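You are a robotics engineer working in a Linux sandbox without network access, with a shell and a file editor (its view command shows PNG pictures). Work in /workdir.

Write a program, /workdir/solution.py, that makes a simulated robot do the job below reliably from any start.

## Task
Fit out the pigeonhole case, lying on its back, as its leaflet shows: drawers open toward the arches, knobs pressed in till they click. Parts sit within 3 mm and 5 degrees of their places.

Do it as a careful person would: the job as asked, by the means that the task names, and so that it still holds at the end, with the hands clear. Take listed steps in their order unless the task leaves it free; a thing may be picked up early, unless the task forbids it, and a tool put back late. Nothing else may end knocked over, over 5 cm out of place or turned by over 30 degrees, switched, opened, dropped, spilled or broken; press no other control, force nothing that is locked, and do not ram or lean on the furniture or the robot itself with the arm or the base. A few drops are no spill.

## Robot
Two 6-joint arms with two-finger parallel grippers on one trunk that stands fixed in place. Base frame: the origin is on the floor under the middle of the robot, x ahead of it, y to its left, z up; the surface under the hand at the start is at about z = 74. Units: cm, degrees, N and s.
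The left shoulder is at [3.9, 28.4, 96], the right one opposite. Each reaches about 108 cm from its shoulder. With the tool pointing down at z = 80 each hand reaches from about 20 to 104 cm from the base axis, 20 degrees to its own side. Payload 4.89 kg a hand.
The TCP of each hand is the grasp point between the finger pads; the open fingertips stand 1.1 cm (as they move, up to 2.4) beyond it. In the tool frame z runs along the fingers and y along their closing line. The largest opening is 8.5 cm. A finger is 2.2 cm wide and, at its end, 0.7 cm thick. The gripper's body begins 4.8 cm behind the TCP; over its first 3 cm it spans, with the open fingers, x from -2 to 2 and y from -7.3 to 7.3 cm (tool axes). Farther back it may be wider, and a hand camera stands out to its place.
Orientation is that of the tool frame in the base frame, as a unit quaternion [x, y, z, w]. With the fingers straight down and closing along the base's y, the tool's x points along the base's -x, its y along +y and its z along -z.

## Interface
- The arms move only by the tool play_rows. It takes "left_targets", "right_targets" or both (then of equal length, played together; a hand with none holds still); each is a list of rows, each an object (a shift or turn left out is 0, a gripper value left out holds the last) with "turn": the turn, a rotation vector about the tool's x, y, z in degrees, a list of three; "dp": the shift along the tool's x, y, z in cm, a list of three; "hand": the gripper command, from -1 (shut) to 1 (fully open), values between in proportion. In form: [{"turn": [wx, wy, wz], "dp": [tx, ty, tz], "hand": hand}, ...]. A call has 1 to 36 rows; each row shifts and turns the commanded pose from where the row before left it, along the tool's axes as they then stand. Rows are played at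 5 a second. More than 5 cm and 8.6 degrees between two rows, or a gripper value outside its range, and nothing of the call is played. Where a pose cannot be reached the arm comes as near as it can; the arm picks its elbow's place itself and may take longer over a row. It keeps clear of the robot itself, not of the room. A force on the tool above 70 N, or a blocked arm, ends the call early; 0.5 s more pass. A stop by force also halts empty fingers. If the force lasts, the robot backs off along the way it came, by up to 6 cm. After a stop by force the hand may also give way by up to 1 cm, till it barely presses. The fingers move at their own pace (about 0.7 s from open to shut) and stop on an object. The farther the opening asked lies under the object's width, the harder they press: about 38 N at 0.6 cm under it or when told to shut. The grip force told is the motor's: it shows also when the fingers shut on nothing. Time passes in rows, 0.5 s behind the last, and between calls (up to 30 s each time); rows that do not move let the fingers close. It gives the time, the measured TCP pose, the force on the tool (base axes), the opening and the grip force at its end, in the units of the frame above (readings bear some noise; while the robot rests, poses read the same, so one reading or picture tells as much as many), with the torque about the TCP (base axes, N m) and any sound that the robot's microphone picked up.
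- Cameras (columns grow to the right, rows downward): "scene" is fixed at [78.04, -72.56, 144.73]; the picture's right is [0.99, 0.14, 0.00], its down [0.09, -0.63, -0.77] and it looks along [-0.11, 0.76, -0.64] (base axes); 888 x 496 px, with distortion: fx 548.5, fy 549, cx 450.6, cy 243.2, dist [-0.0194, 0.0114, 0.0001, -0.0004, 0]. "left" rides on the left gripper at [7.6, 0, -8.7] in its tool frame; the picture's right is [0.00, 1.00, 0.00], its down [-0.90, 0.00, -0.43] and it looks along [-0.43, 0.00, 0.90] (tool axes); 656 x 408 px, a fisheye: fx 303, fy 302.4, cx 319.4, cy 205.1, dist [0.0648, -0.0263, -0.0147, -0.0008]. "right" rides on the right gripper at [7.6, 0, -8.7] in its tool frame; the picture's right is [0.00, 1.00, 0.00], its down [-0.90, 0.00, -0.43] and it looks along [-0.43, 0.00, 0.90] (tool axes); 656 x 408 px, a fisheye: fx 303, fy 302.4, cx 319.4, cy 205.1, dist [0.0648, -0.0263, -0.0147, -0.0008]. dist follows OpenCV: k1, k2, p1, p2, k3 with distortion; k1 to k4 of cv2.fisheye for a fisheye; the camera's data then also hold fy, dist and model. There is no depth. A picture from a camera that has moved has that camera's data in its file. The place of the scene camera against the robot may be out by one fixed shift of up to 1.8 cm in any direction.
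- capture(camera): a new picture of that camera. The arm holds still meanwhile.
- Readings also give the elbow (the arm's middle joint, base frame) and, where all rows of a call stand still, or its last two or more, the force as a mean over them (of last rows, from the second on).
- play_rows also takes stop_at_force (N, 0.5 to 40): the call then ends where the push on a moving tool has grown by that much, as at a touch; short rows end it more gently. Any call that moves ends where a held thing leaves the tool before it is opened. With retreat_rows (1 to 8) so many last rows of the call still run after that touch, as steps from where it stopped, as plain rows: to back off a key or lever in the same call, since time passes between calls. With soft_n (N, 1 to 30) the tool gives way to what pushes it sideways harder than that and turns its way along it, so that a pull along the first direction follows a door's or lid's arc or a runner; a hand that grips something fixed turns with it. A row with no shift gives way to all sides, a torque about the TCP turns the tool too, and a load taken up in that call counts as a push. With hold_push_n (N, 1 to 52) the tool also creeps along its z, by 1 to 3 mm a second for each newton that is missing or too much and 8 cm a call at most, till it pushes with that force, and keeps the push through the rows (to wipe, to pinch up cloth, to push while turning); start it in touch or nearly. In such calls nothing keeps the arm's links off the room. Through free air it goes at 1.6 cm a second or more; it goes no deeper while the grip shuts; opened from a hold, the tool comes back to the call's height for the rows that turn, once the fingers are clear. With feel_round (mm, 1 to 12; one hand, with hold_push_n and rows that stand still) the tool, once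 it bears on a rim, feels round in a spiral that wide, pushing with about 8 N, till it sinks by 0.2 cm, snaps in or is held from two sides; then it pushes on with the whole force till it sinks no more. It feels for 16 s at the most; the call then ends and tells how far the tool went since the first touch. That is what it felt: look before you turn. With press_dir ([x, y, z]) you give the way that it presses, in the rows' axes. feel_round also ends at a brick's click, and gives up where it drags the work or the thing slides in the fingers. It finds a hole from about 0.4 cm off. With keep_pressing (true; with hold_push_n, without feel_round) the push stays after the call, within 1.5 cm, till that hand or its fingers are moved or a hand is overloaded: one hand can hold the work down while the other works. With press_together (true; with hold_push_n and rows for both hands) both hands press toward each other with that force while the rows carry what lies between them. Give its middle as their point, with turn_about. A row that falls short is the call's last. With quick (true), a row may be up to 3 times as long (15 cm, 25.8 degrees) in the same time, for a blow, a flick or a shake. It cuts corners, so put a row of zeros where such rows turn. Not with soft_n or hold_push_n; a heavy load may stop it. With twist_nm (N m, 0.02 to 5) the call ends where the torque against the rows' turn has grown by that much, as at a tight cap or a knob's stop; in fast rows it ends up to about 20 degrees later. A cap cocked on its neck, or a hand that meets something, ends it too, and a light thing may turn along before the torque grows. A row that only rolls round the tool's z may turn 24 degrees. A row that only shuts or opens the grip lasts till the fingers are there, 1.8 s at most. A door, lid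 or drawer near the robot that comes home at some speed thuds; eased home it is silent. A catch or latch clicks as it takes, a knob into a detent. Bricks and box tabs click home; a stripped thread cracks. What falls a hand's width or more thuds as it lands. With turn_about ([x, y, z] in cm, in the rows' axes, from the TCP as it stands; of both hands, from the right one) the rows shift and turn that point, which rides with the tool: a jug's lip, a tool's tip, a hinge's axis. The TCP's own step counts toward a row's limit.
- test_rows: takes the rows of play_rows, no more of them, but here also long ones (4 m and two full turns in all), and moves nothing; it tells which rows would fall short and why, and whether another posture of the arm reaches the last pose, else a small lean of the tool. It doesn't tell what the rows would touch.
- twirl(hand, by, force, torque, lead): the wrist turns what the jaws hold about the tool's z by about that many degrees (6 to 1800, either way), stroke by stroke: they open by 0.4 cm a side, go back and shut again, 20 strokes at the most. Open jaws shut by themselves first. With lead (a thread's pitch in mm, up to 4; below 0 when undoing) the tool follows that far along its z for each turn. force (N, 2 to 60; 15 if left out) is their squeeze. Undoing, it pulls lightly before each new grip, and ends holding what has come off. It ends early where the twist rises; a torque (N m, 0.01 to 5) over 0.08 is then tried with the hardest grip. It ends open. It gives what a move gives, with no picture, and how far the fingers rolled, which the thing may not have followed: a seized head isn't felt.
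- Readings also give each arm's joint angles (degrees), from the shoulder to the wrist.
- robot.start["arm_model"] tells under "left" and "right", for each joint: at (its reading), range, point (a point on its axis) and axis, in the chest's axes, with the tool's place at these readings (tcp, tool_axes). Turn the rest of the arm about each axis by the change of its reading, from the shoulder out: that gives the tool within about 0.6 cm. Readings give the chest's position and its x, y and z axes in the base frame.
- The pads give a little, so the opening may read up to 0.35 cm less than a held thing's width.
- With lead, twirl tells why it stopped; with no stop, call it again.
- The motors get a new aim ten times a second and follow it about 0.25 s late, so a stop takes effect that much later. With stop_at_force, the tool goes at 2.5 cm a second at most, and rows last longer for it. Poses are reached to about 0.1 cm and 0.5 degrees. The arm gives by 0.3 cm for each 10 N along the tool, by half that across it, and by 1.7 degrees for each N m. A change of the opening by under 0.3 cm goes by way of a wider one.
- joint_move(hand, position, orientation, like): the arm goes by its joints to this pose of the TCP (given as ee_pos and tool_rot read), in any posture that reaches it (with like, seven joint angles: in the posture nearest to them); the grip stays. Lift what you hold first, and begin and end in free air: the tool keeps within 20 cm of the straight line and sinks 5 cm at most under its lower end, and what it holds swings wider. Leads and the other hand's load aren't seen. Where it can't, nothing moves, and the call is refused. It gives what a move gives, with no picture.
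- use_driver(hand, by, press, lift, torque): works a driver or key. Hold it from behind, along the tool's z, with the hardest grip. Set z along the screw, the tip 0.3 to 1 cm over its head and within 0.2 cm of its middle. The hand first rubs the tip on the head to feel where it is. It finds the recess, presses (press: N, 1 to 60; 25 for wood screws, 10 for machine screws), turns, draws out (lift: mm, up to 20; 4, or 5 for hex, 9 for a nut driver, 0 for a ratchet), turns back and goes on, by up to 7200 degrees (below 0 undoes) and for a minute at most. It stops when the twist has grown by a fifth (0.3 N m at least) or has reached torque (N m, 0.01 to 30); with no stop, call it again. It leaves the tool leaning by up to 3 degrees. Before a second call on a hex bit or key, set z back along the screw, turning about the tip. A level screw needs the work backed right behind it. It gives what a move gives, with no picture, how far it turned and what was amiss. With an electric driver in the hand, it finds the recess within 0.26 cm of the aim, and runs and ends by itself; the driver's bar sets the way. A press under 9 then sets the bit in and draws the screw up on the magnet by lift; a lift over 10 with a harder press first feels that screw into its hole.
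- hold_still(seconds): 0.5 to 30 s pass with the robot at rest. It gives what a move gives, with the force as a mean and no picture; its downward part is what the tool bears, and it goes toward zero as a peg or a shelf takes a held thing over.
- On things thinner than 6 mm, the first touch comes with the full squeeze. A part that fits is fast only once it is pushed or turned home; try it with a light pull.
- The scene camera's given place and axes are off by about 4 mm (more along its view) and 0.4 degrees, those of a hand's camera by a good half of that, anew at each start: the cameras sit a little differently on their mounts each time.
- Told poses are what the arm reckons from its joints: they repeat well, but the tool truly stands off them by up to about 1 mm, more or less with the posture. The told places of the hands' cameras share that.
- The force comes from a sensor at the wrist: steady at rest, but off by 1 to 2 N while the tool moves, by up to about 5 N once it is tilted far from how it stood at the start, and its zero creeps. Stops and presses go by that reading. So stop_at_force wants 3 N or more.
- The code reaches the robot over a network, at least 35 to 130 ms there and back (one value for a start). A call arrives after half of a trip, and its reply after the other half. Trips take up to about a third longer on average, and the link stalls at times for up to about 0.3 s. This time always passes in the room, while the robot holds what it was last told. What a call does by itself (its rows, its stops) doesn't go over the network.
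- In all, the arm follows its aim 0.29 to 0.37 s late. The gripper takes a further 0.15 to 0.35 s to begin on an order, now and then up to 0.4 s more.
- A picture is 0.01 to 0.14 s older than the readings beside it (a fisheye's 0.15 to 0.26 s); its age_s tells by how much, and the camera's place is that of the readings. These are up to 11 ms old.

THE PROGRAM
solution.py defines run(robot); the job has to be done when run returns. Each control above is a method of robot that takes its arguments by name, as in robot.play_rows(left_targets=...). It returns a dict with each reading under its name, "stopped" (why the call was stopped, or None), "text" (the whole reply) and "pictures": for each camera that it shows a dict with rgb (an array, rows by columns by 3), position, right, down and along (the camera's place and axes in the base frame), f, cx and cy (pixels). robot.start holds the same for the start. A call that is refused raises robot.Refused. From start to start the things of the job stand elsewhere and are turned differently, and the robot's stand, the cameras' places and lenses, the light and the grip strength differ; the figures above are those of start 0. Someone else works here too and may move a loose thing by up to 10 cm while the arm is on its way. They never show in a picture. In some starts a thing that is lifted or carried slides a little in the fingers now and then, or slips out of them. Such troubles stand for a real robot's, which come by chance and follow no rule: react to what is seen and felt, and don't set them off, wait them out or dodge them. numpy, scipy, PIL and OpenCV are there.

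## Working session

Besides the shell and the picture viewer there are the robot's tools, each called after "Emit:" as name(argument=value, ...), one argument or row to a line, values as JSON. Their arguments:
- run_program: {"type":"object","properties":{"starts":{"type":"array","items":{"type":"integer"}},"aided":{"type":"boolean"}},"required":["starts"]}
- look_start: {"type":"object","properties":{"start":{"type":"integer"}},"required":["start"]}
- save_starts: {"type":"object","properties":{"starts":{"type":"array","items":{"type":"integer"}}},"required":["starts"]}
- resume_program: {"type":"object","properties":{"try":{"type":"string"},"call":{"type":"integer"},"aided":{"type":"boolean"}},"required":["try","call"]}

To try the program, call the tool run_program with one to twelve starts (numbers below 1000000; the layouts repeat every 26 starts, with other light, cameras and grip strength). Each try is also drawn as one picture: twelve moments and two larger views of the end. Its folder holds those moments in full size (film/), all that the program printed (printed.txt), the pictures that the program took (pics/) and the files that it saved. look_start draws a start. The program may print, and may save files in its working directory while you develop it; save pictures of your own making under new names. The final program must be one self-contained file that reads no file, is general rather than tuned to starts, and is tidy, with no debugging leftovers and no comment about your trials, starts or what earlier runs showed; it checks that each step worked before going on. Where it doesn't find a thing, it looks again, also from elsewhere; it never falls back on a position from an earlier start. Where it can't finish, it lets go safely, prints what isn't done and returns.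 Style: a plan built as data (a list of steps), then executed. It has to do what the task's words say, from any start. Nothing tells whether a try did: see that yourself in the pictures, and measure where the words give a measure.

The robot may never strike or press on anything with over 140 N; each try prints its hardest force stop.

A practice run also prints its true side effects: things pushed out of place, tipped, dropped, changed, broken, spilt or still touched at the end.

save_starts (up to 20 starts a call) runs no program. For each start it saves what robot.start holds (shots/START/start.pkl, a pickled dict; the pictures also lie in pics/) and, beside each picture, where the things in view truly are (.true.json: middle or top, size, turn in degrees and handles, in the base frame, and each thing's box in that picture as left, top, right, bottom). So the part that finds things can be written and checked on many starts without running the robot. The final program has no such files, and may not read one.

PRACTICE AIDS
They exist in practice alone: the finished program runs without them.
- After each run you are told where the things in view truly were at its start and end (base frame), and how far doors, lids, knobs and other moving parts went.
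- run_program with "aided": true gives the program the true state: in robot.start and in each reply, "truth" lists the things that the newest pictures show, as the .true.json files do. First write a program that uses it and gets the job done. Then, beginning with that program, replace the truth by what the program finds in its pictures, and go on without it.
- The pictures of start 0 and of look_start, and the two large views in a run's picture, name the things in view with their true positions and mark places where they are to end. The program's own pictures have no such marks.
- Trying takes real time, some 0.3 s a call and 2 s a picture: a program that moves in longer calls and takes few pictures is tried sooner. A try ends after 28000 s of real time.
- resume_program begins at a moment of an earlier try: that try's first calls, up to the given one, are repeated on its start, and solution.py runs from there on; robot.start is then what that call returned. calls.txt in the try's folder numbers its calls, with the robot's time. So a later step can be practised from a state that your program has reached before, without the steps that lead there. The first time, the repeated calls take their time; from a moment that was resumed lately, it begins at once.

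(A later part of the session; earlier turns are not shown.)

Emit:
run_program(
  starts=[8,14,15,16,17,18,19,20,21,22,23,24],
  aided=true,
)

```text
start 8: the program ran to its end; ended at 154 s after 84 calls; force stops 0; side effects: none; picture: runs/013_start8/film.png
truly, at the start (base frame, cm): pigeonhole case middle [69.0, 21.1, 79.2], turned 125.0 degrees; grooved divider middle [45.5, 40.5, 78.6], turned -45.0 degrees; grooved divider middle [48.9, 37.1, 78.6], turned -45.0 degrees; grooved divider middle [52.3, 33.7, 78.6], turned -45.0 degrees; shelf slat middle [83.2, -5.9, 78.6], turned -45.0 degrees; stamp drawer middle [32.9, 24.5, 78.2], turned 97.0 degrees; arched valance middle [48.6, 4.1, 74.4], turned 144.0 degrees; shelf slat middle [86.3, -2.8, 78.6], turned -45.0 degrees; stamp drawer middle [41.1, 17.3, 78.2], turned 40.0 degrees; arched valance middle [58.0, 6.4, 74.4], turned -140.0 degrees; shelf slat middle [89.4, 0.4, 78.6], turned -45.0 degrees; stamp drawer middle [51.9, 12.0, 78.2], turned -104.0 degrees; arched valance middle [63.2, -8.1, 74.4], turned 140.0 degrees; shelf slat middle [92.6, 3.5, 78.6], turned -45.0 degrees; stamp drawer middle [63.2, 1.4, 78.2], turned 141.0 degrees; arched valance middle [70.5, -5.6, 74.4], turned -43.0 degrees
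truly, at the end (base frame, cm): pigeonhole case middle [69.0, 21.1, 79.2], turned 125.0 degrees; grooved divider middle [45.5, 40.5, 78.6], turned -45.0 degrees; grooved divider middle [48.9, 37.1, 78.6], turned -45.0 degrees; grooved divider middle [52.3, 33.7, 78.6], turned -45.0 degrees; shelf slat middle [83.2, -5.9, 78.6], turned -45.0 degrees; stamp drawer middle [32.9, 24.5, 78.2], turned 97.0 degrees; arched valance middle [48.6, 4.1, 74.4], turned 144.0 degrees; shelf slat middle [86.3, -2.8, 78.6], turned -45.0 degrees; stamp drawer middle [41.1, 17.3, 78.2], turned 40.0 degrees; arched valance middle [58.0, 6.4, 74.4], turned -140.0 degrees; shelf slat middle [89.4, 0.4, 78.6], turned -45.0 degrees; stamp drawer middle [51.9, 12.0, 78.2], turned -104.0 degrees; arched valance middle [63.2, -8.1, 74.4], turned 140.0 degrees; shelf slat middle [92.6, 3.5, 78.6], turned -45.0 degrees; stamp drawer middle [63.2, 1.4, 78.2], turned 141.0 degrees; arched valance middle [70.5, -5.6, 74.4], turned -43.0 degrees
calib left 6 [68.95 21.09] 124.93 support 0.96 [ 7.8   0.07 -9.12]
calib right 6 [68.9  21.07] 125.06 support 0.98 [ 7.48  0.19 -8.56]
table [20.9 25.3] -45.0 122 [('case', array([68.9, 21.1]), np.float64(125.1)), ('leaflet', array([75.2, 34.4]), np.float64(-46.5))] 27

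start 14: the program ran to its end; ended at 157 s after 83 calls; force stops 0; side effects: none; picture: runs/013_start14/film.png
truly, at the start (base frame, cm): pigeonhole case middle [72.0, 5.8, 79.2], turned -45.0 degrees; grooved divider middle [49.0, 29.9, 78.6], turned -45.0 degrees; grooved divider middle [52.4, 26.5, 78.6], turned -45.0 degrees; grooved divider middle [55.8, 23.1, 78.6], turned -45.0 degrees; shelf slat middle [86.8, -16.5, 78.6], turned -45.0 degrees; stamp drawer middle [39.8, 15.3, 78.2], turned -19.0 degrees; arched valance middle [66.7, -16.3, 74.4], turned -34.0 degrees; shelf slat middle [89.9, -13.4, 78.6], turned -45.0 degrees; stamp drawer middle [48.2, 5.2, 78.2], turned -118.0 degrees; arched valance middle [105.7, -29.0, 74.4], turned 97.0 degrees; shelf slat middle [93.0, -10.3, 78.6], turned -45.0 degrees; stamp drawer middle [58.3, 0.4, 78.2], turned 129.0 degrees; arched valance middle [70.7, -11.2, 74.4], turned -45.0 degrees; shelf slat middle [96.1, -7.1, 78.6], turned -45.0 degrees; stamp drawer middle [54.7, -8.4, 78.2], turned -172.0 degrees; arched valance middle [72.5, -24.2, 74.4], turned -2.0 degrees
truly, at the end (base frame, cm): pigeonhole case middle [72.0, 5.8, 79.2], turned -45.0 degrees; grooved divider middle [49.0, 29.9, 78.6], turned -45.0 degrees; grooved divider middle [52.4, 26.5, 78.6], turned -45.0 degrees; grooved divider middle [55.8, 23.1, 78.6], turned -45.0 degrees; shelf slat middle [86.8, -16.5, 78.6], turned -45.0 degrees; stamp drawer middle [39.8, 15.3, 78.2], turned -19.0 degrees; arched valance middle [66.7, -16.3, 74.4], turned -34.0 degrees; shelf slat middle [89.9, -13.4, 78.6], turned -45.0 degrees; stamp drawer middle [48.2, 5.2, 78.2], turned -118.0 degrees; arched valance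 middle [105.7, -29.0, 74.4], turned 97.0 degrees; shelf slat middle [93.0, -10.3, 78.6], turned -45.0 degrees; stamp drawer middle [58.3, 0.4, 78.2], turned 129.0 degrees; arched valance middle [70.7, -11.2, 74.4], turned -45.0 degrees; shelf slat middle [96.1, -7.1, 78.6], turned -45.0 degrees; stamp drawer middle [54.7, -8.4, 78.2], turned -172.0 degrees; arched valance middle [72.5, -24.2, 74.4], turned -2.0 degrees
calib left 6 [71.99  5.8 ] -44.97 support 0.99 [ 7.63 -0.11 -8.87]
calib right 6 [71.95  5.78] -45.01 support 0.99 [ 7.33  0.1  -8.35]
table [24.8 17.2] -46.0 123 [('case', array([72. ,  5.8]), np.float64(-45.0)), ('leaflet', array([88.9, 16.2]), np.float64(-47.5))] 27

start 15: the program ran to its end; ended at 159 s after 83 calls; force stops 0; side effects: none; picture: runs/013_start15/film.png
truly, at the start (base frame, cm): pigeonhole case middle [68.4, 2.3, 79.2], turned -45.0 degrees; grooved divider middle [45.5, 26.4, 78.6], turned -45.0 degrees; grooved divider middle [48.9, 23.0, 78.6], turned -45.0 degrees; grooved divider middle [52.3, 19.6, 78.6], turned -45.0 degrees; shelf slat middle [83.2, -20.0, 78.6], turned -45.0 degrees; stamp drawer middle [33.0, 16.6, 78.2], turned -161.0 degrees; arched valance middle [70.9, -21.6, 74.4], turned 138.0 degrees; shelf slat middle [86.3, -16.9, 78.6], turned -45.0 degrees; stamp drawer middle [35.4, 6.7, 78.2], turned 154.0 degrees; arched valance middle [67.3, -26.7, 74.4], turned -47.0 degrees; shelf slat middle [89.4, -13.8, 78.6], turned -45.0 degrees; stamp drawer middle [44.5, 0.3, 78.2], turned 114.0 degrees; arched valance middle [64.2, -13.9, 74.4], turned -59.0 degrees; shelf slat middle [92.6, -10.7, 78.6], turned -45.0 degrees; stamp drawer middle [54.4, -7.1, 78.2], turned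 -50.0 degrees; arched valance middle [98.2, -3.9, 74.4], turned 73.0 degrees
truly, at the end (base frame, cm): pigeonhole case middle [68.4, 2.3, 79.2], turned -45.0 degrees; grooved divider middle [45.5, 26.4, 78.6], turned -45.0 degrees; grooved divider middle [48.9, 23.0, 78.6], turned -45.0 degrees; grooved divider middle [52.3, 19.6, 78.6], turned -45.0 degrees; shelf slat middle [83.2, -20.0, 78.6], turned -45.0 degrees; stamp drawer middle [33.0, 16.6, 78.2], turned -161.0 degrees; arched valance middle [70.9, -21.6, 74.4], turned 138.0 degrees; shelf slat middle [86.3, -16.9, 78.6], turned -45.0 degrees; stamp drawer middle [35.4, 6.7, 78.2], turned 154.0 degrees; arched valance middle [67.3, -26.7, 74.4], turned -47.0 degrees; shelf slat middle [89.4, -13.8, 78.6], turned -45.0 degrees; stamp drawer middle [44.5, 0.3, 78.2], turned 114.0 degrees; arched valance middle [64.2, -13.9, 74.4], turned -59.0 degrees; shelf slat middle [92.6, -10.7, 78.6], turned -45.0 degrees; stamp drawer middle [54.4, -7.1, 78.2], turned -50.0 degrees; arched valance middle [98.2, -3.9, 74.4], turned 73.0 degrees
calib left 6 [68.43  2.36] -44.91 support 0.98 [ 7.49 -0.09 -8.49]
calib right 6 [68.44  2.24] -44.98 support 0.98 [ 7.48 -0.05 -8.47]
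table [21.1 11.5] -45.0 124 [('case', array([68.4,  2.2]), np.float64(-45.0)), ('leaflet', array([72. , 17.2]), np.float64(-48.0))] 27

start 16: the program ran to its end; ended at 154 s after 84 calls; force stops 0; side effects: none; picture: runs/013_start16/film.png
truly, at the start (base frame, cm): pigeonhole case middle [69.7, 21.5, 79.2], turned 119.0 degrees; grooved divider middle [45.5, 40.5, 78.6], turned -45.0 degrees; grooved divider middle [48.9, 37.1, 78.6], turned -45.0 degrees; grooved divider middle [52.3, 33.7, 78.6], turned -45.0 degrees; shelf slat middle [83.2, -5.9, 78.6], turned -45.0 degrees; stamp drawer middle [37.1, 30.5, 78.2], turned -37.0 degrees; arched valance middle [49.6, 4.3, 74.4], turned -40.0 degrees; shelf slat middle [86.3, -2.8, 78.6], turned -45.0 degrees; stamp drawer middle [33.3, 22.4, 78.2], turned 115.0 degrees; arched valance middle [70.9, -10.8, 74.4], turned -47.0 degrees; shelf slat middle [89.4, 0.4, 78.6], turned -45.0 degrees; stamp drawer middle [42.3, 15.1, 78.2], turned 92.0 degrees; arched valance middle [62.0, -5.1, 74.4], turned -177.0 degrees; shelf slat middle [92.6, 3.5, 78.6], turned -45.0 degrees; stamp drawer middle [52.5, 10.6, 78.2], turned -63.0 degrees; arched valance middle [68.8, -1.6, 74.4], turned -51.0 degrees
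truly, at the end (base frame, cm): pigeonhole case middle [69.7, 21.5, 79.2], turned 119.0 degrees; grooved divider middle [45.5, 40.5, 78.6], turned -45.0 degrees; grooved divider middle [48.9, 37.1, 78.6], turned -45.0 degrees; grooved divider middle [52.3, 33.7, 78.6], turned -45.0 degrees; shelf slat middle [83.2, -5.9, 78.6], turned -45.0 degrees; stamp drawer middle [37.1, 30.5, 78.2], turned -37.0 degrees; arched valance middle [49.6, 4.3, 74.4], turned -40.0 degrees; shelf slat middle [86.3, -2.8, 78.6], turned -45.0 degrees; stamp drawer middle [33.3, 22.4, 78.2], turned 115.0 degrees; arched valance middle [70.9, -10.8, 74.4], turned -47.0 degrees; shelf slat middle [89.4, 0.4, 78.6], turned -45.0 degrees; stamp drawer middle [42.3, 15.1, 78.2], turned 92.0 degrees; arched valance middle [62.0, -5.1, 74.4], turned -177.0 degrees; shelf slat middle [92.6, 3.5, 78.6], turned -45.0 degrees; stamp drawer middle [52.5, 10.6, 78.2], turned -63.0 degrees; arched valance middle [68.8, -1.6, 74.4], turned -51.0 degrees
calib left 6 [69.75 21.49] 119.35 support 0.95 [ 7.51  0.04 -9.32]
calib right 6 [69.68 21.53] 119.39 support 0.98 [ 7.33  0.12 -8.6 ]
table [21. 25.] -45.0 121 [('case', array([69.7, 21.5]), np.float64(119.4)), ('leaflet', array([78.7, 34.9]), np.float64(-45.0))] 27

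start 17: the program ran to its end; ended at 163 s after 84 calls; force stops 0; side effects: none; picture: runs/013_start17/film.png
truly, at the start (base frame, cm): pigeonhole case middle [67.9, 15.3, 79.2], turned -68.0 degrees; grooved divider middle [41.9, 37.0, 78.6], turned -45.0 degrees; grooved divider middle [45.3, 33.6, 78.6], turned -45.0 degrees; grooved divider middle [48.7, 30.2, 78.6], turned -45.0 degrees; shelf slat middle [79.7, -9.4, 78.6], turned -45.0 degrees; stamp drawer middle [27.7, 24.2, 78.2], turned -120.0 degrees; arched valance middle [57.2, -3.5, 74.4], turned -53.0 degrees; shelf slat middle [82.8, -6.3, 78.6], turned -45.0 degrees; stamp drawer middle [35.0, 18.6, 78.2], turned -46.0 degrees; arched valance middle [47.9, -1.4, 74.4], turned -52.0 degrees; shelf slat middle [85.9, -3.2, 78.6], turned -45.0 degrees; stamp drawer middle [43.4, 11.8, 78.2], turned 132.0 degrees; arched valance middle [76.1, -13.1, 74.4], turned 135.0 degrees; shelf slat middle [89.0, -0.1, 78.6], turned -45.0 degrees; stamp drawer middle [50.2, 5.1, 78.2], turned -59.0 degrees; arched valance middle [66.1, -15.9, 74.4], turned 141.0 degrees
truly, at the end (base frame, cm): pigeonhole case middle [67.9, 15.3, 79.2], turned -68.0 degrees; grooved divider middle [41.9, 37.0, 78.6], turned -45.0 degrees; grooved divider middle [45.3, 33.6, 78.6], turned -45.0 degrees; grooved divider middle [48.7, 30.2, 78.6], turned -45.0 degrees; shelf slat middle [79.7, -9.4, 78.6], turned -45.0 degrees; stamp drawer middle [27.7, 24.2, 78.2], turned -120.0 degrees; arched valance middle [57.2, -3.5, 74.4], turned -53.0 degrees; shelf slat middle [82.8, -6.3, 78.6], turned -45.0 degrees; stamp drawer middle [35.0, 18.6, 78.2], turned -46.0 degrees; arched valance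 middle [47.9, -1.4, 74.4], turned -52.0 degrees; shelf slat middle [85.9, -3.2, 78.6], turned -45.0 degrees; stamp drawer middle [43.4, 11.8, 78.2], turned 132.0 degrees; arched valance middle [76.1, -13.1, 74.4], turned 135.0 degrees; shelf slat middle [89.0, -0.1, 78.6], turned -45.0 degrees; stamp drawer middle [50.2, 5.1, 78.2], turned -59.0 degrees; arched valance middle [66.1, -15.9, 74.4], turned 141.0 degrees
calib left 6 [67.95 15.31] -68.41 support 0.98 [ 7.75  0.28 -8.77]
calib right 6 [67.91 15.35] -68.25 support 0.96 [ 7.49  0.17 -8.54]
table [17.7 21.7] -45.0 125 [('case', array([67.9, 15.4]), np.float64(-68.2)), ('leaflet', array([80.5, 27.3]), np.float64(-42.0))] 27

start 18: the program ran to its end; ended at 162 s after 86 calls; force stops 0; side effects: none; picture: runs/013_start18/film.png
truly, at the start (base frame, cm): pigeonhole case middle [69.7, 2.7, 79.2], turned 149.0 degrees; grooved divider middle [41.9, 22.8, 78.6], turned -45.0 degrees; grooved divider middle [45.3, 19.4, 78.6], turned -45.0 degrees; grooved divider middle [48.7, 16.1, 78.6], turned -45.0 degrees; shelf slat middle [79.7, -23.5, 78.6], turned -45.0 degrees; stamp drawer middle [27.7, 7.6, 78.2], turned 163.0 degrees; arched valance middle [49.9, -18.2, 74.4], turned 133.0 degrees; shelf slat middle [82.8, -20.4, 78.6], turned -45.0 degrees; stamp drawer middle [37.4, 1.4, 78.2], turned -117.0 degrees; arched valance middle [66.1, -28.5, 74.4], turned 6.0 degrees; shelf slat middle [85.9, -17.3, 78.6], turned -45.0 degrees; stamp drawer middle [43.2, -7.4, 78.2], turned -128.0 degrees; arched valance middle [58.1, -15.9, 74.4], turned -11.0 degrees; shelf slat middle [89.0, -14.2, 78.6], turned -45.0 degrees; stamp drawer middle [53.9, -7.3, 78.2], turned -44.0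 degrees; arched valance middle [74.1, -24.6, 74.4], turned 153.0 degrees
truly, at the end (base frame, cm): pigeonhole case middle [69.7, 2.7, 79.2], turned 149.0 degrees; grooved divider middle [41.9, 22.8, 78.6], turned -45.0 degrees; grooved divider middle [45.3, 19.4, 78.6], turned -45.0 degrees; grooved divider middle [48.7, 16.1, 78.6], turned -45.0 degrees; shelf slat middle [79.7, -23.5, 78.6], turned -45.0 degrees; stamp drawer middle [27.7, 7.6, 78.2], turned 163.0 degrees; arched valance middle [49.9, -18.2, 74.4], turned 133.0 degrees; shelf slat middle [82.8, -20.4, 78.6], turned -45.0 degrees; stamp drawer middle [37.4, 1.4, 78.2], turned -117.0 degrees; arched valance middle [66.1, -28.5, 74.4], turned 6.0 degrees; shelf slat middle [85.9, -17.3, 78.6], turned -45.0 degrees; stamp drawer middle [43.2, -7.4, 78.2], turned -128.0 degrees; arched valance middle [58.1, -15.9, 74.4], turned -11.0 degrees; shelf slat middle [89.0, -14.2, 78.6], turned -45.0 degrees; stamp drawer middle [53.9, -7.3, 78.2], turned -44.0 degrees; arched valance middle [74.1, -24.6, 74.4], turned 153.0 degrees
calib left 6 [69.59  2.68] 149.02 support 0.96 [ 7.7  -0.03 -8.78]
calib right 6 [69.76  2.64] 148.77 support 0.98 [ 7.68  0.25 -8.84]
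table [17.2  8.3] -45.0 124 [('case', array([69.8,  2.6]), np.float64(148.8)), ('leaflet', array([83.4,  9.7]), np.float64(-42.0))] 28

start 19: the program ran to its end; ended at 167 s after 84 calls; force stops 0; side effects: none; picture: runs/013_start19/film.png
truly, at the start (base frame, cm): pigeonhole case middle [68.3, -4.7, 79.2], turned -47.0 degrees; grooved divider middle [45.5, 19.3, 78.6], turned -45.0 degrees; grooved divider middle [48.9, 15.9, 78.6], turned -45.0 degrees; grooved divider middle [52.3, 12.5, 78.6], turned -45.0 degrees; shelf slat middle [83.2, -27.1, 78.6], turned -45.0 degrees; stamp drawer middle [30.4, 4.9, 78.2], turned -109.0 degrees; arched valance middle [59.0, -21.4, 74.4], turned -50.0 degrees; shelf slat middle [86.3, -24.0, 78.6], turned -45.0 degrees; stamp drawer middle [38.5, 0.3, 78.2], turned -118.0 degrees; arched valance middle [69.8, -35.2, 74.4], turned 62.0 degrees; shelf slat middle [89.4, -20.9, 78.6], turned -45.0 degrees; stamp drawer middle [49.1, -7.6, 78.2], turned -31.0 degrees; arched valance middle [66.5, -21.4, 74.4], turned -45.0 degrees; shelf slat middle [92.6, -17.7, 78.6], turned -45.0 degrees; stamp drawer middle [53.0, -14.8, 78.2], turned -132.0 degrees; arched valance middle [82.5, -48.1, 74.4], turned -35.0 degrees
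truly, at the end (base frame, cm): pigeonhole case middle [68.3, -4.7, 79.2], turned -47.0 degrees; grooved divider middle [45.5, 19.3, 78.6], turned -45.0 degrees; grooved divider middle [48.9, 15.9, 78.6], turned -45.0 degrees; grooved divider middle [52.3, 12.5, 78.6], turned -45.0 degrees; shelf slat middle [83.2, -27.1, 78.6], turned -45.0 degrees; stamp drawer middle [30.4, 4.9, 78.2], turned -109.0 degrees; arched valance middle [59.0, -21.4, 74.4], turned -50.0 degrees; shelf slat middle [86.3, -24.0, 78.6], turned -45.0 degrees; stamp drawer middle [38.5, 0.3, 78.2], turned -118.0 degrees; arched valance middle [69.8, -35.2, 74.4], turned 62.0 degrees; shelf slat middle [89.4, -20.9, 78.6], turned -45.0 degrees; stamp drawer middle [49.1, -7.6, 78.2], turned -31.0 degrees; arched valance middle [66.5, -21.4, 74.4], turned -45.0 degrees; shelf slat middle [92.6, -17.7, 78.6], turned -45.0 degrees; stamp drawer middle [53.0, -14.8, 78.2], turned -132.0 degrees; arched valance middle [82.5, -48.1, 74.4], turned -35.0 degrees
calib left 6 [68.31 -4.74] -46.6 support 0.99 [ 7.51 -0.03 -8.8 ]
calib right 6 [68.34 -4.7 ] -46.67 support 0.99 [ 7.6   0.21 -9.24]
table [21.9  6. ] -46.0 125 [('case', array([68.3, -4.7]), np.float64(-46.7)), ('leaflet', array([79.5,  4.7]), np.float64(-40.0))] 27

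start 20: the program ran to its end; ended at 154 s after 84 calls; force stops 0; side effects: none; picture: runs/013_start20/film.png
truly, at the start (base frame, cm): pigeonhole case middle [74.0, 17.9, 79.2], turned 144.0 degrees; grooved divider middle [45.5, 40.5, 78.6], turned -45.0 degrees; grooved divider middle [48.9, 37.1, 78.6], turned -45.0 degrees; grooved divider middle [52.3, 33.7, 78.6], turned -45.0 degrees; shelf slat middle [83.2, -5.9, 78.6], turned -45.0 degrees; stamp drawer middle [42.7, 20.6, 78.2], turned -66.0 degrees; arched valance middle [64.0, -2.4, 74.4], turned 72.0 degrees; shelf slat middle [86.3, -2.8, 78.6], turned -45.0 degrees; stamp drawer middle [37.2, 14.7, 78.2], turned -27.0 degrees; arched valance middle [74.4, -22.5, 74.4], turned -39.0 degrees; shelf slat middle [89.4, 0.4, 78.6], turned -45.0 degrees; stamp drawer middle [31.3, 29.6, 78.2], turned -175.0 degrees; arched valance middle [59.9, 5.4, 74.4], turned -7.0 degrees; shelf slat middle [92.6, 3.5, 78.6], turned -45.0 degrees; stamp drawer middle [49.2, 12.2, 78.2], turned -41.0 degrees; arched valance middle [90.5, -21.3, 74.4], turned 44.0 degrees
truly, at the end (base frame, cm): pigeonhole case middle [74.0, 17.9, 79.2], turned 144.0 degrees; grooved divider middle [45.5, 40.5, 78.6], turned -45.0 degrees; grooved divider middle [48.9, 37.1, 78.6], turned -45.0 degrees; grooved divider middle [52.3, 33.7, 78.6], turned -45.0 degrees; shelf slat middle [83.2, -5.9, 78.6], turned -45.0 degrees; stamp drawer middle [42.7, 20.6, 78.2], turned -66.0 degrees; arched valance middle [64.0, -2.4, 74.4], turned 72.0 degrees; shelf slat middle [86.3, -2.8, 78.6], turned -45.0 degrees; stamp drawer middle [37.2, 14.7, 78.2], turned -27.0 degrees; arched valance middle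 [74.4, -22.5, 74.4], turned -39.0 degrees; shelf slat middle [89.4, 0.4, 78.6], turned -45.0 degrees; stamp drawer middle [31.3, 29.6, 78.2], turned -175.0 degrees; arched valance middle [59.9, 5.4, 74.4], turned -7.0 degrees; shelf slat middle [92.6, 3.5, 78.6], turned -45.0 degrees; stamp drawer middle [49.2, 12.2, 78.2], turned -41.0 degrees; arched valance middle [90.5, -21.3, 74.4], turned 44.0 degrees
calib left 6 [73.96 18.03] 144.23 support 0.98 [ 7.73 -0.02 -8.62]
calib right 6 [73.99 17.92] 144.18 support 0.97 [ 7.83  0.13 -8.61]
table [20.9 25.9] -45.0 123 [('case', array([74. , 17.9]), np.float64(144.2)), ('leaflet', array([80.3, 32.4]), np.float64(-45.0))] 27

start 21: the program ran to its end; ended at 166 s after 84 calls; force stops 0; side effects: none; picture: runs/013_start21/film.png
truly, at the start (base frame, cm): pigeonhole case middle [69.5, 20.5, 79.2], turned -57.0 degrees; grooved divider middle [45.5, 40.5, 78.6], turned -45.0 degrees; grooved divider middle [48.9, 37.1, 78.6], turned -45.0 degrees; grooved divider middle [52.3, 33.7, 78.6], turned -45.0 degrees; shelf slat middle [83.2, -5.9, 78.6], turned -45.0 degrees; stamp drawer middle [38.1, 29.9, 78.2], turned -125.0 degrees; arched valance middle [60.0, -1.1, 74.4], turned -38.0 degrees; shelf slat middle [86.3, -2.8, 78.6], turned -45.0 degrees; stamp drawer middle [41.7, 20.6, 78.2], turned -107.0 degrees; arched valance middle [69.1, -11.1, 74.4], turned -57.0 degrees; shelf slat middle [89.4, 0.4, 78.6], turned -45.0 degrees; stamp drawer middle [48.0, 13.8, 78.2], turned 162.0 degrees; arched valance middle [62.7, 3.9, 74.4], turned -56.0 degrees; shelf slat middle [92.6, 3.5, 78.6], turned -45.0 degrees; stamp drawer middle [52.2, 4.6, 78.2], turned -49.0 degrees; arched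 valance middle [72.2, -6.4, 74.4], turned -48.0 degrees
truly, at the end (base frame, cm): pigeonhole case middle [69.5, 20.5, 79.2], turned -57.0 degrees; grooved divider middle [45.5, 40.5, 78.6], turned -45.0 degrees; grooved divider middle [48.9, 37.1, 78.6], turned -45.0 degrees; grooved divider middle [52.3, 33.7, 78.6], turned -45.0 degrees; shelf slat middle [83.2, -5.9, 78.6], turned -45.0 degrees; stamp drawer middle [38.1, 29.9, 78.2], turned -125.0 degrees; arched valance middle [60.0, -1.1, 74.4], turned -38.0 degrees; shelf slat middle [86.3, -2.8, 78.6], turned -45.0 degrees; stamp drawer middle [41.7, 20.6, 78.2], turned -107.0 degrees; arched valance middle [69.1, -11.1, 74.4], turned -57.0 degrees; shelf slat middle [89.4, 0.4, 78.6], turned -45.0 degrees; stamp drawer middle [48.0, 13.8, 78.2], turned 162.0 degrees; arched valance middle [62.7, 3.9, 74.4], turned -56.0 degrees; shelf slat middle [92.6, 3.5, 78.6], turned -45.0 degrees; stamp drawer middle [52.2, 4.6, 78.2], turned -49.0 degrees; arched valance middle [72.2, -6.4, 74.4], turned -48.0 degrees
calib left 6 [69.45 20.55] -56.95 support 0.99 [ 7.52 -0.07 -8.83]
calib right 6 [69.55 20.55] -56.95 support 0.97 [ 7.35  0.01 -8.41]
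table [21.4 26.2] -45.0 121 [('case', array([69.5, 20.6]), np.float64(-56.9)), ('leaflet', array([93.1, 21.3]), np.float64(-42.0))] 27

start 22: the program ran to its end; ended at 161 s after 86 calls; force stops 0; side effects: none; picture: runs/013_start22/film.png
truly, at the start (base frame, cm): pigeonhole case middle [73.3, 8.8, 79.2], turned -55.0 degrees; grooved divider middle [45.5, 26.4, 78.6], turned -45.0 degrees; grooved divider middle [48.9, 23.0, 78.6], turned -45.0 degrees; grooved divider middle [52.3, 19.6, 78.6], turned -45.0 degrees; shelf slat middle [83.2, -20.0, 78.6], turned -45.0 degrees; stamp drawer middle [43.8, 11.7, 78.2], turned 124.0 degrees; arched valance middle [58.2, -16.3, 74.4], turned -48.0 degrees; shelf slat middle [86.3, -16.9, 78.6], turned -45.0 degrees; stamp drawer middle [38.1, 3.7, 78.2], turned -46.0 degrees; arched valance middle [99.6, -28.1, 74.4], turned 49.0 degrees; shelf slat middle [89.4, -13.8, 78.6], turned -45.0 degrees; stamp drawer middle [46.8, -2.8, 78.2], turned -127.0 degrees; arched valance middle [62.7, -10.9, 74.4], turned -45.0 degrees; shelf slat middle [92.6, -10.7, 78.6], turned -45.0 degrees; stamp drawer middle [54.4, -6.8, 78.2], turned -117.0 degrees; arched valance middle [71.0, -23.5, 74.4], turned 99.0 degrees
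truly, at the end (base frame, cm): pigeonhole case middle [73.3, 8.8, 79.2], turned -55.0 degrees; grooved divider middle [45.5, 26.4, 78.6], turned -45.0 degrees; grooved divider middle [48.9, 23.0, 78.6], turned -45.0 degrees; grooved divider middle [52.3, 19.6, 78.6], turned -45.0 degrees; shelf slat middle [83.2, -20.0, 78.6], turned -45.0 degrees; stamp drawer middle [43.8, 11.7, 78.2], turned 124.0 degrees; arched valance middle [58.2, -16.3, 74.4], turned -48.0 degrees; shelf slat middle [86.3, -16.9, 78.6], turned -45.0 degrees; stamp drawer middle [38.1, 3.7, 78.2], turned -46.0 degrees; arched valance middle [99.6, -28.1, 74.4], turned 49.0 degrees; shelf slat middle [89.4, -13.8, 78.6], turned -45.0 degrees; stamp drawer middle [46.8, -2.8, 78.2], turned -127.0 degrees; arched valance middle [62.7, -10.9, 74.4], turned -45.0 degrees; shelf slat middle [92.6, -10.7, 78.6], turned -45.0 degrees; stamp drawer middle [54.4, -6.8, 78.2], turned -117.0 degrees; arched valance middle [71.0, -23.5, 74.4], turned 99.0 degrees
calib left 6 [73.29  8.74] -55.1 support 0.97 [ 7.5   0.1  -8.38]
calib right 6 [73.25  8.76] -54.99 support 0.96 [ 7.64  0.05 -8.82]
table [21.  12.5] -46.0 123 [('case', array([73.3,  8.8]), np.float64(-55.0)), ('leaflet', array([79.3, 21. ]), np.float64(-46.0))] 28

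start 23: the program ran to its end; ended at 159 s after 83 calls; force stops 0; side effects: none; picture: runs/013_start23/film.png
truly, at the start (base frame, cm): pigeonhole case middle [68.4, 9.3, 79.2], turned -45.0 degrees; grooved divider middle [45.5, 33.4, 78.6], turned -45.0 degrees; grooved divider middle [48.9, 30.1, 78.6], turned -45.0 degrees; grooved divider middle [52.3, 26.7, 78.6], turned -45.0 degrees; shelf slat middle [83.2, -12.9, 78.6], turned -45.0 degrees; stamp drawer middle [37.5, 15.0, 78.2], turned 125.0 degrees; arched valance middle [60.0, -11.9, 74.4], turned -22.0 degrees; shelf slat middle [86.3, -9.8, 78.6], turned -45.0 degrees; stamp drawer middle [33.6, 24.1, 78.2], turned 65.0 degrees; arched valance middle [65.5, -20.2, 74.4], turned -28.0 degrees; shelf slat middle [89.4, -6.7, 78.6], turned -45.0 degrees; stamp drawer middle [44.2, 5.9, 78.2], turned 113.0 degrees; arched valance middle [65.0, -6.8, 74.4], turned -41.0 degrees; shelf slat middle [92.6, -3.6, 78.6], turned -45.0 degrees; stamp drawer middle [55.5, -2.1, 78.2], turned 133.0 degrees; arched valance middle [71.4, -15.0, 74.4], turned 3.0 degrees
truly, at the end (base frame, cm): pigeonhole case middle [68.4, 9.3, 79.2], turned -45.0 degrees; grooved divider middle [45.5, 33.4, 78.6], turned -45.0 degrees; grooved divider middle [48.9, 30.1, 78.6], turned -45.0 degrees; grooved divider middle [52.3, 26.7, 78.6], turned -45.0 degrees; shelf slat middle [83.2, -12.9, 78.6], turned -45.0 degrees; stamp drawer middle [37.5, 15.0, 78.2], turned 125.0 degrees; arched valance middle [60.0, -11.9, 74.4], turned -22.0 degrees; shelf slat middle [86.3, -9.8, 78.6], turned -45.0 degrees; stamp drawer middle [33.6, 24.1, 78.2], turned 65.0 degrees; arched valance middle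 [65.5, -20.2, 74.4], turned -28.0 degrees; shelf slat middle [89.4, -6.7, 78.6], turned -45.0 degrees; stamp drawer middle [44.2, 5.9, 78.2], turned 113.0 degrees; arched valance middle [65.0, -6.8, 74.4], turned -41.0 degrees; shelf slat middle [92.6, -3.6, 78.6], turned -45.0 degrees; stamp drawer middle [55.5, -2.1, 78.2], turned 133.0 degrees; arched valance middle [71.4, -15.0, 74.4], turned 3.0 degrees
calib left 6 [68.44  9.32] -44.97 support 0.99 [ 7.63  0.06 -8.83]
calib right 6 [68.47  9.32] -45.12 support 0.99 [ 7.49 -0.08 -8.85]
table [21.3 20.8] -46.0 127 [('case', array([68.5,  9.3]), np.float64(-45.1)), ('leaflet', array([87.8, 14.6]), np.float64(-46.0))] 27

start 24: the program ran to its end; ended at 157 s after 83 calls; force stops 0; side effects: none; picture: runs/013_start24/film.png
truly, at the start (base frame, cm): pigeonhole case middle [72.8, 0.0, 79.2], turned 140.0 degrees; grooved divider middle [45.5, 19.3, 78.6], turned -45.0 degrees; grooved divider middle [48.9, 15.9, 78.6], turned -45.0 degrees; grooved divider middle [52.3, 12.5, 78.6], turned -45.0 degrees; shelf slat middle [83.2, -27.1, 78.6], turned -45.0 degrees; stamp drawer middle [44.0, 2.6, 78.2], turned 146.0 degrees; arched valance middle [61.7, -26.4, 74.4], turned -85.0 degrees; shelf slat middle [86.3, -24.0, 78.6], turned -45.0 degrees; stamp drawer middle [38.2, -4.3, 78.2], turned -137.0 degrees; arched valance middle [68.8, -34.7, 74.4], turned -110.0 degrees; shelf slat middle [89.4, -20.9, 78.6], turned -45.0 degrees; stamp drawer middle [42.4, -8.9, 78.2], turned -139.0 degrees; arched valance middle [50.0, -12.2, 74.4], turned -141.0 degrees; shelf slat middle [92.6, -17.7, 78.6], turned -45.0 degrees; stamp drawer middle [54.4, -17.2, 78.2], turned 63.0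 degrees; arched valance middle [69.4, -24.9, 74.4], turned -49.0 degrees
truly, at the end (base frame, cm): pigeonhole case middle [72.8, 0.0, 79.2], turned 140.0 degrees; grooved divider middle [45.5, 19.3, 78.6], turned -45.0 degrees; grooved divider middle [48.9, 15.9, 78.6], turned -45.0 degrees; grooved divider middle [52.3, 12.5, 78.6], turned -45.0 degrees; shelf slat middle [83.2, -27.1, 78.6], turned -45.0 degrees; stamp drawer middle [44.0, 2.6, 78.2], turned 146.0 degrees; arched valance middle [61.7, -26.4, 74.4], turned -85.0 degrees; shelf slat middle [86.3, -24.0, 78.6], turned -45.0 degrees; stamp drawer middle [38.2, -4.3, 78.2], turned -137.0 degrees; arched valance middle [68.8, -34.7, 74.4], turned -110.0 degrees; shelf slat middle [89.4, -20.9, 78.6], turned -45.0 degrees; stamp drawer middle [42.4, -8.9, 78.2], turned -139.0 degrees; arched valance middle [50.0, -12.2, 74.4], turned -141.0 degrees; shelf slat middle [92.6, -17.7, 78.6], turned -45.0 degrees; stamp drawer middle [54.4, -17.2, 78.2], turned 63.0 degrees; arched valance middle [69.4, -24.9, 74.4], turned -49.0 degrees
calib left 6 [ 7.277e+01 -5.000e-02] 139.91 support 0.98 [ 7.65  0.22 -9.17]
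calib right 6 [7.265e+01 2.000e-02] 139.94 support 0.97 [ 7.8  -0.03 -9.  ]
table [21.7  4.3] -45.0 123 [('case', array([72.7,  0. ]), np.float64(139.9)), ('leaflet', array([82. , 10.8]), np.float64(-45.0))] 27
```

```bash
cd /workdir && ls -la . src dev runs && wc -l src/*.py
```

```text
.:
total 92
drwxr-xr-x  8 agent agent  4096 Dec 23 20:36 .
drwxr-xr-x 22 root  root   4096 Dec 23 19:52 ..
drwxr-xr-x  2 agent agent  4096 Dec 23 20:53 dev
-rw-r--r--  1 agent agent 11670 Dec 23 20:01 layouts.txt
drwxr-xr-x  2 agent agent  4096 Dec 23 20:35 pics
-rw-r--r--  1 agent agent  1110 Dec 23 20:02 plotlay.py
drwxr-xr-x 37 agent agent  4096 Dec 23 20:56 runs
drwxr-xr-x 28 agent agent  4096 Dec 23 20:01 shots
-rw-r--r--  1 agent agent 37735 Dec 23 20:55 solution.py
drwxr-xr-x  2 agent agent  4096 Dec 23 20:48 src
drwxr-xr-x  3 agent agent  4096 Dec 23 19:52 start0

dev:
total 84
drwxr-xr-x 2 agent agent 4096 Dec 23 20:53 .
drwxr-xr-x 8 agent agent 4096 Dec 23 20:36 ..
-rw-r--r-- 1 agent agent 2820 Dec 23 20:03 base.py
-rw-r--r-- 1 agent agent  240 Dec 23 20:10 cal0.npy
-rw-r--r-- 1 agent agent  240 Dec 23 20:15 cal0l.npy
-rw-r--r-- 1 agent agent  240 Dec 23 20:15 cal0r.npy
-rw-r--r-- 1 agent agent 3995 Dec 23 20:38 collect.py
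-rw-r--r-- 1 agent agent 1225 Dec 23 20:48 hook.py
-rw-r--r-- 1 agent agent 2108 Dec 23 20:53 lib.py
-rw-r--r-- 1 agent agent 3290 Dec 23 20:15 m1.py
-rw-r--r-- 1 agent agent  928 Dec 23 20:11 m2.py
-rw-r--r-- 1 agent agent  678 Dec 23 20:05 mont.py
-rw-r--r-- 1 agent agent  963 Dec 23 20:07 ortho.py
-rw-r--r-- 1 agent agent 1048 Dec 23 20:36 t1.py
-rw-r--r-- 1 agent agent 1652 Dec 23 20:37 t2.py
-rw-r--r-- 1 agent agent  590 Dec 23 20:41 t3.py
-rw-r--r-- 1 agent agent 1558 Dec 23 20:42 t4.py
-rw-r--r-- 1 agent agent  490 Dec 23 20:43 t5.py
-rw-r--r-- 1 agent agent 1717 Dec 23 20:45 t6.py
-rw-r--r-- 1 agent agent  786 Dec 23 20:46 t7.py
-rw-r--r-- 1 agent agent  567 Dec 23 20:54 t8.py

runs:
total 148
drwxr-xr-x 37 agent agent 4096 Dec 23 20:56 .
drwxr-xr-x  8 agent agent 4096 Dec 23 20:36 ..
drwxr-xr-x  3 agent agent 4096 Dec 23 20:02 003_start4
drwxr-xr-x  4 agent agent 4096 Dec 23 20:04 004_start0
drwxr-xr-x  4 agent agent 4096 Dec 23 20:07 005_start0
drwxr-xr-x  4 agent agent 4096 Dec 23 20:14 006_start0
drwxr-xr-x  4 agent agent 4096 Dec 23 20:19 007_start0
drwxr-xr-x  4 agent agent 4096 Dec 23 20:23 008_start0
drwxr-xr-x  4 agent agent 4096 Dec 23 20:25 009_start0
drwxr-xr-x  4 agent agent 4096 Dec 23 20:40 010_start0
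drwxr-xr-x  4 agent agent 4096 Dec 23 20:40 010_start7
drwxr-xr-x  4 agent agent 4096 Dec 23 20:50 011_start0
drwxr-xr-x  4 agent agent 4096 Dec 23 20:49 011_start6
drwxr-xr-x  4 agent agent 4096 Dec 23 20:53 012_start1
drwxr-xr-x  4 agent agent 4096 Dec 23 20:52 012_start10
drwxr-xr-x  4 agent agent 4096 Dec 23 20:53 012_start11
drwxr-xr-x  4 agent agent 4096 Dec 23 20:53 012_start12
drwxr-xr-x  4 agent agent 4096 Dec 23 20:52 012_start13
drwxr-xr-x  4 agent agent 4096 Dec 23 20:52 012_start2
drwxr-xr-x  4 agent agent 4096 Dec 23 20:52 012_start3
drwxr-xr-x  4 agent agent 4096 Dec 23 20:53 012_start4
drwxr-xr-x  4 agent agent 4096 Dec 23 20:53 012_start5
drwxr-xr-x  4 agent agent 4096 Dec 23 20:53 012_start7
drwxr-xr-x  4 agent agent 4096 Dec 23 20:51 012_start8
drwxr-xr-x  4 agent agent 4096 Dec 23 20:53 012_start9
drwxr-xr-x  4 agent agent 4096 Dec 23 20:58 013_start14
drwxr-xr-x  4 agent agent 4096 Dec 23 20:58 013_start15
drwxr-xr-x  4 agent agent 4096 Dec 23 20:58 013_start16
drwxr-xr-x  4 agent agent 4096 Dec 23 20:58 013_start17
drwxr-xr-x  4 agent agent 4096 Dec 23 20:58 013_start18
drwxr-xr-x  4 agent agent 4096 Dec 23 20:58 013_start19
drwxr-xr-x  4 agent agent 4096 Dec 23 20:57 013_start20
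drwxr-xr-x  4 agent agent 4096 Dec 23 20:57 013_start21
drwxr-xr-x  4 agent agent 4096 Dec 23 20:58 013_start22
drwxr-xr-x  4 agent agent 4096 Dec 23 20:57 013_start23
drwxr-xr-x  4 agent agent 4096 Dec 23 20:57 013_start24
drwxr-xr-x  4 agent agent 4096 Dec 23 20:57 013_start8

src:
total 56
drwxr-xr-x 2 agent agent  4096 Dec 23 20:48 .
drwxr-xr-x 8 agent agent  4096 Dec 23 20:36 ..
-rw-r--r-- 1 agent agent   631 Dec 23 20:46 00_head.py
-rw-r--r-- 1 agent agent  3184 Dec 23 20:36 10_geometry.py
-rw-r--r-- 1 agent agent  7012 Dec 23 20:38 20_arm.py
-rw-r--r-- 1 agent agent  6044 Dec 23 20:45 30_view.py
-rw-r--r-- 1 agent agent  7651 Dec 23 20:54 40_shapes.py
-rw-r--r-- 1 agent agent  1537 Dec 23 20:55 50_parts.py
-rw-r--r-- 1 agent agent 10433 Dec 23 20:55 60_bench.py
   22 src/00_head.py
   90 src/10_geometry.py
  146 src/20_arm.py
  142 src/30_view.py
  156 src/40_shapes.py
   46 src/50_parts.py
  202 src/60_bench.py
  804 total
```

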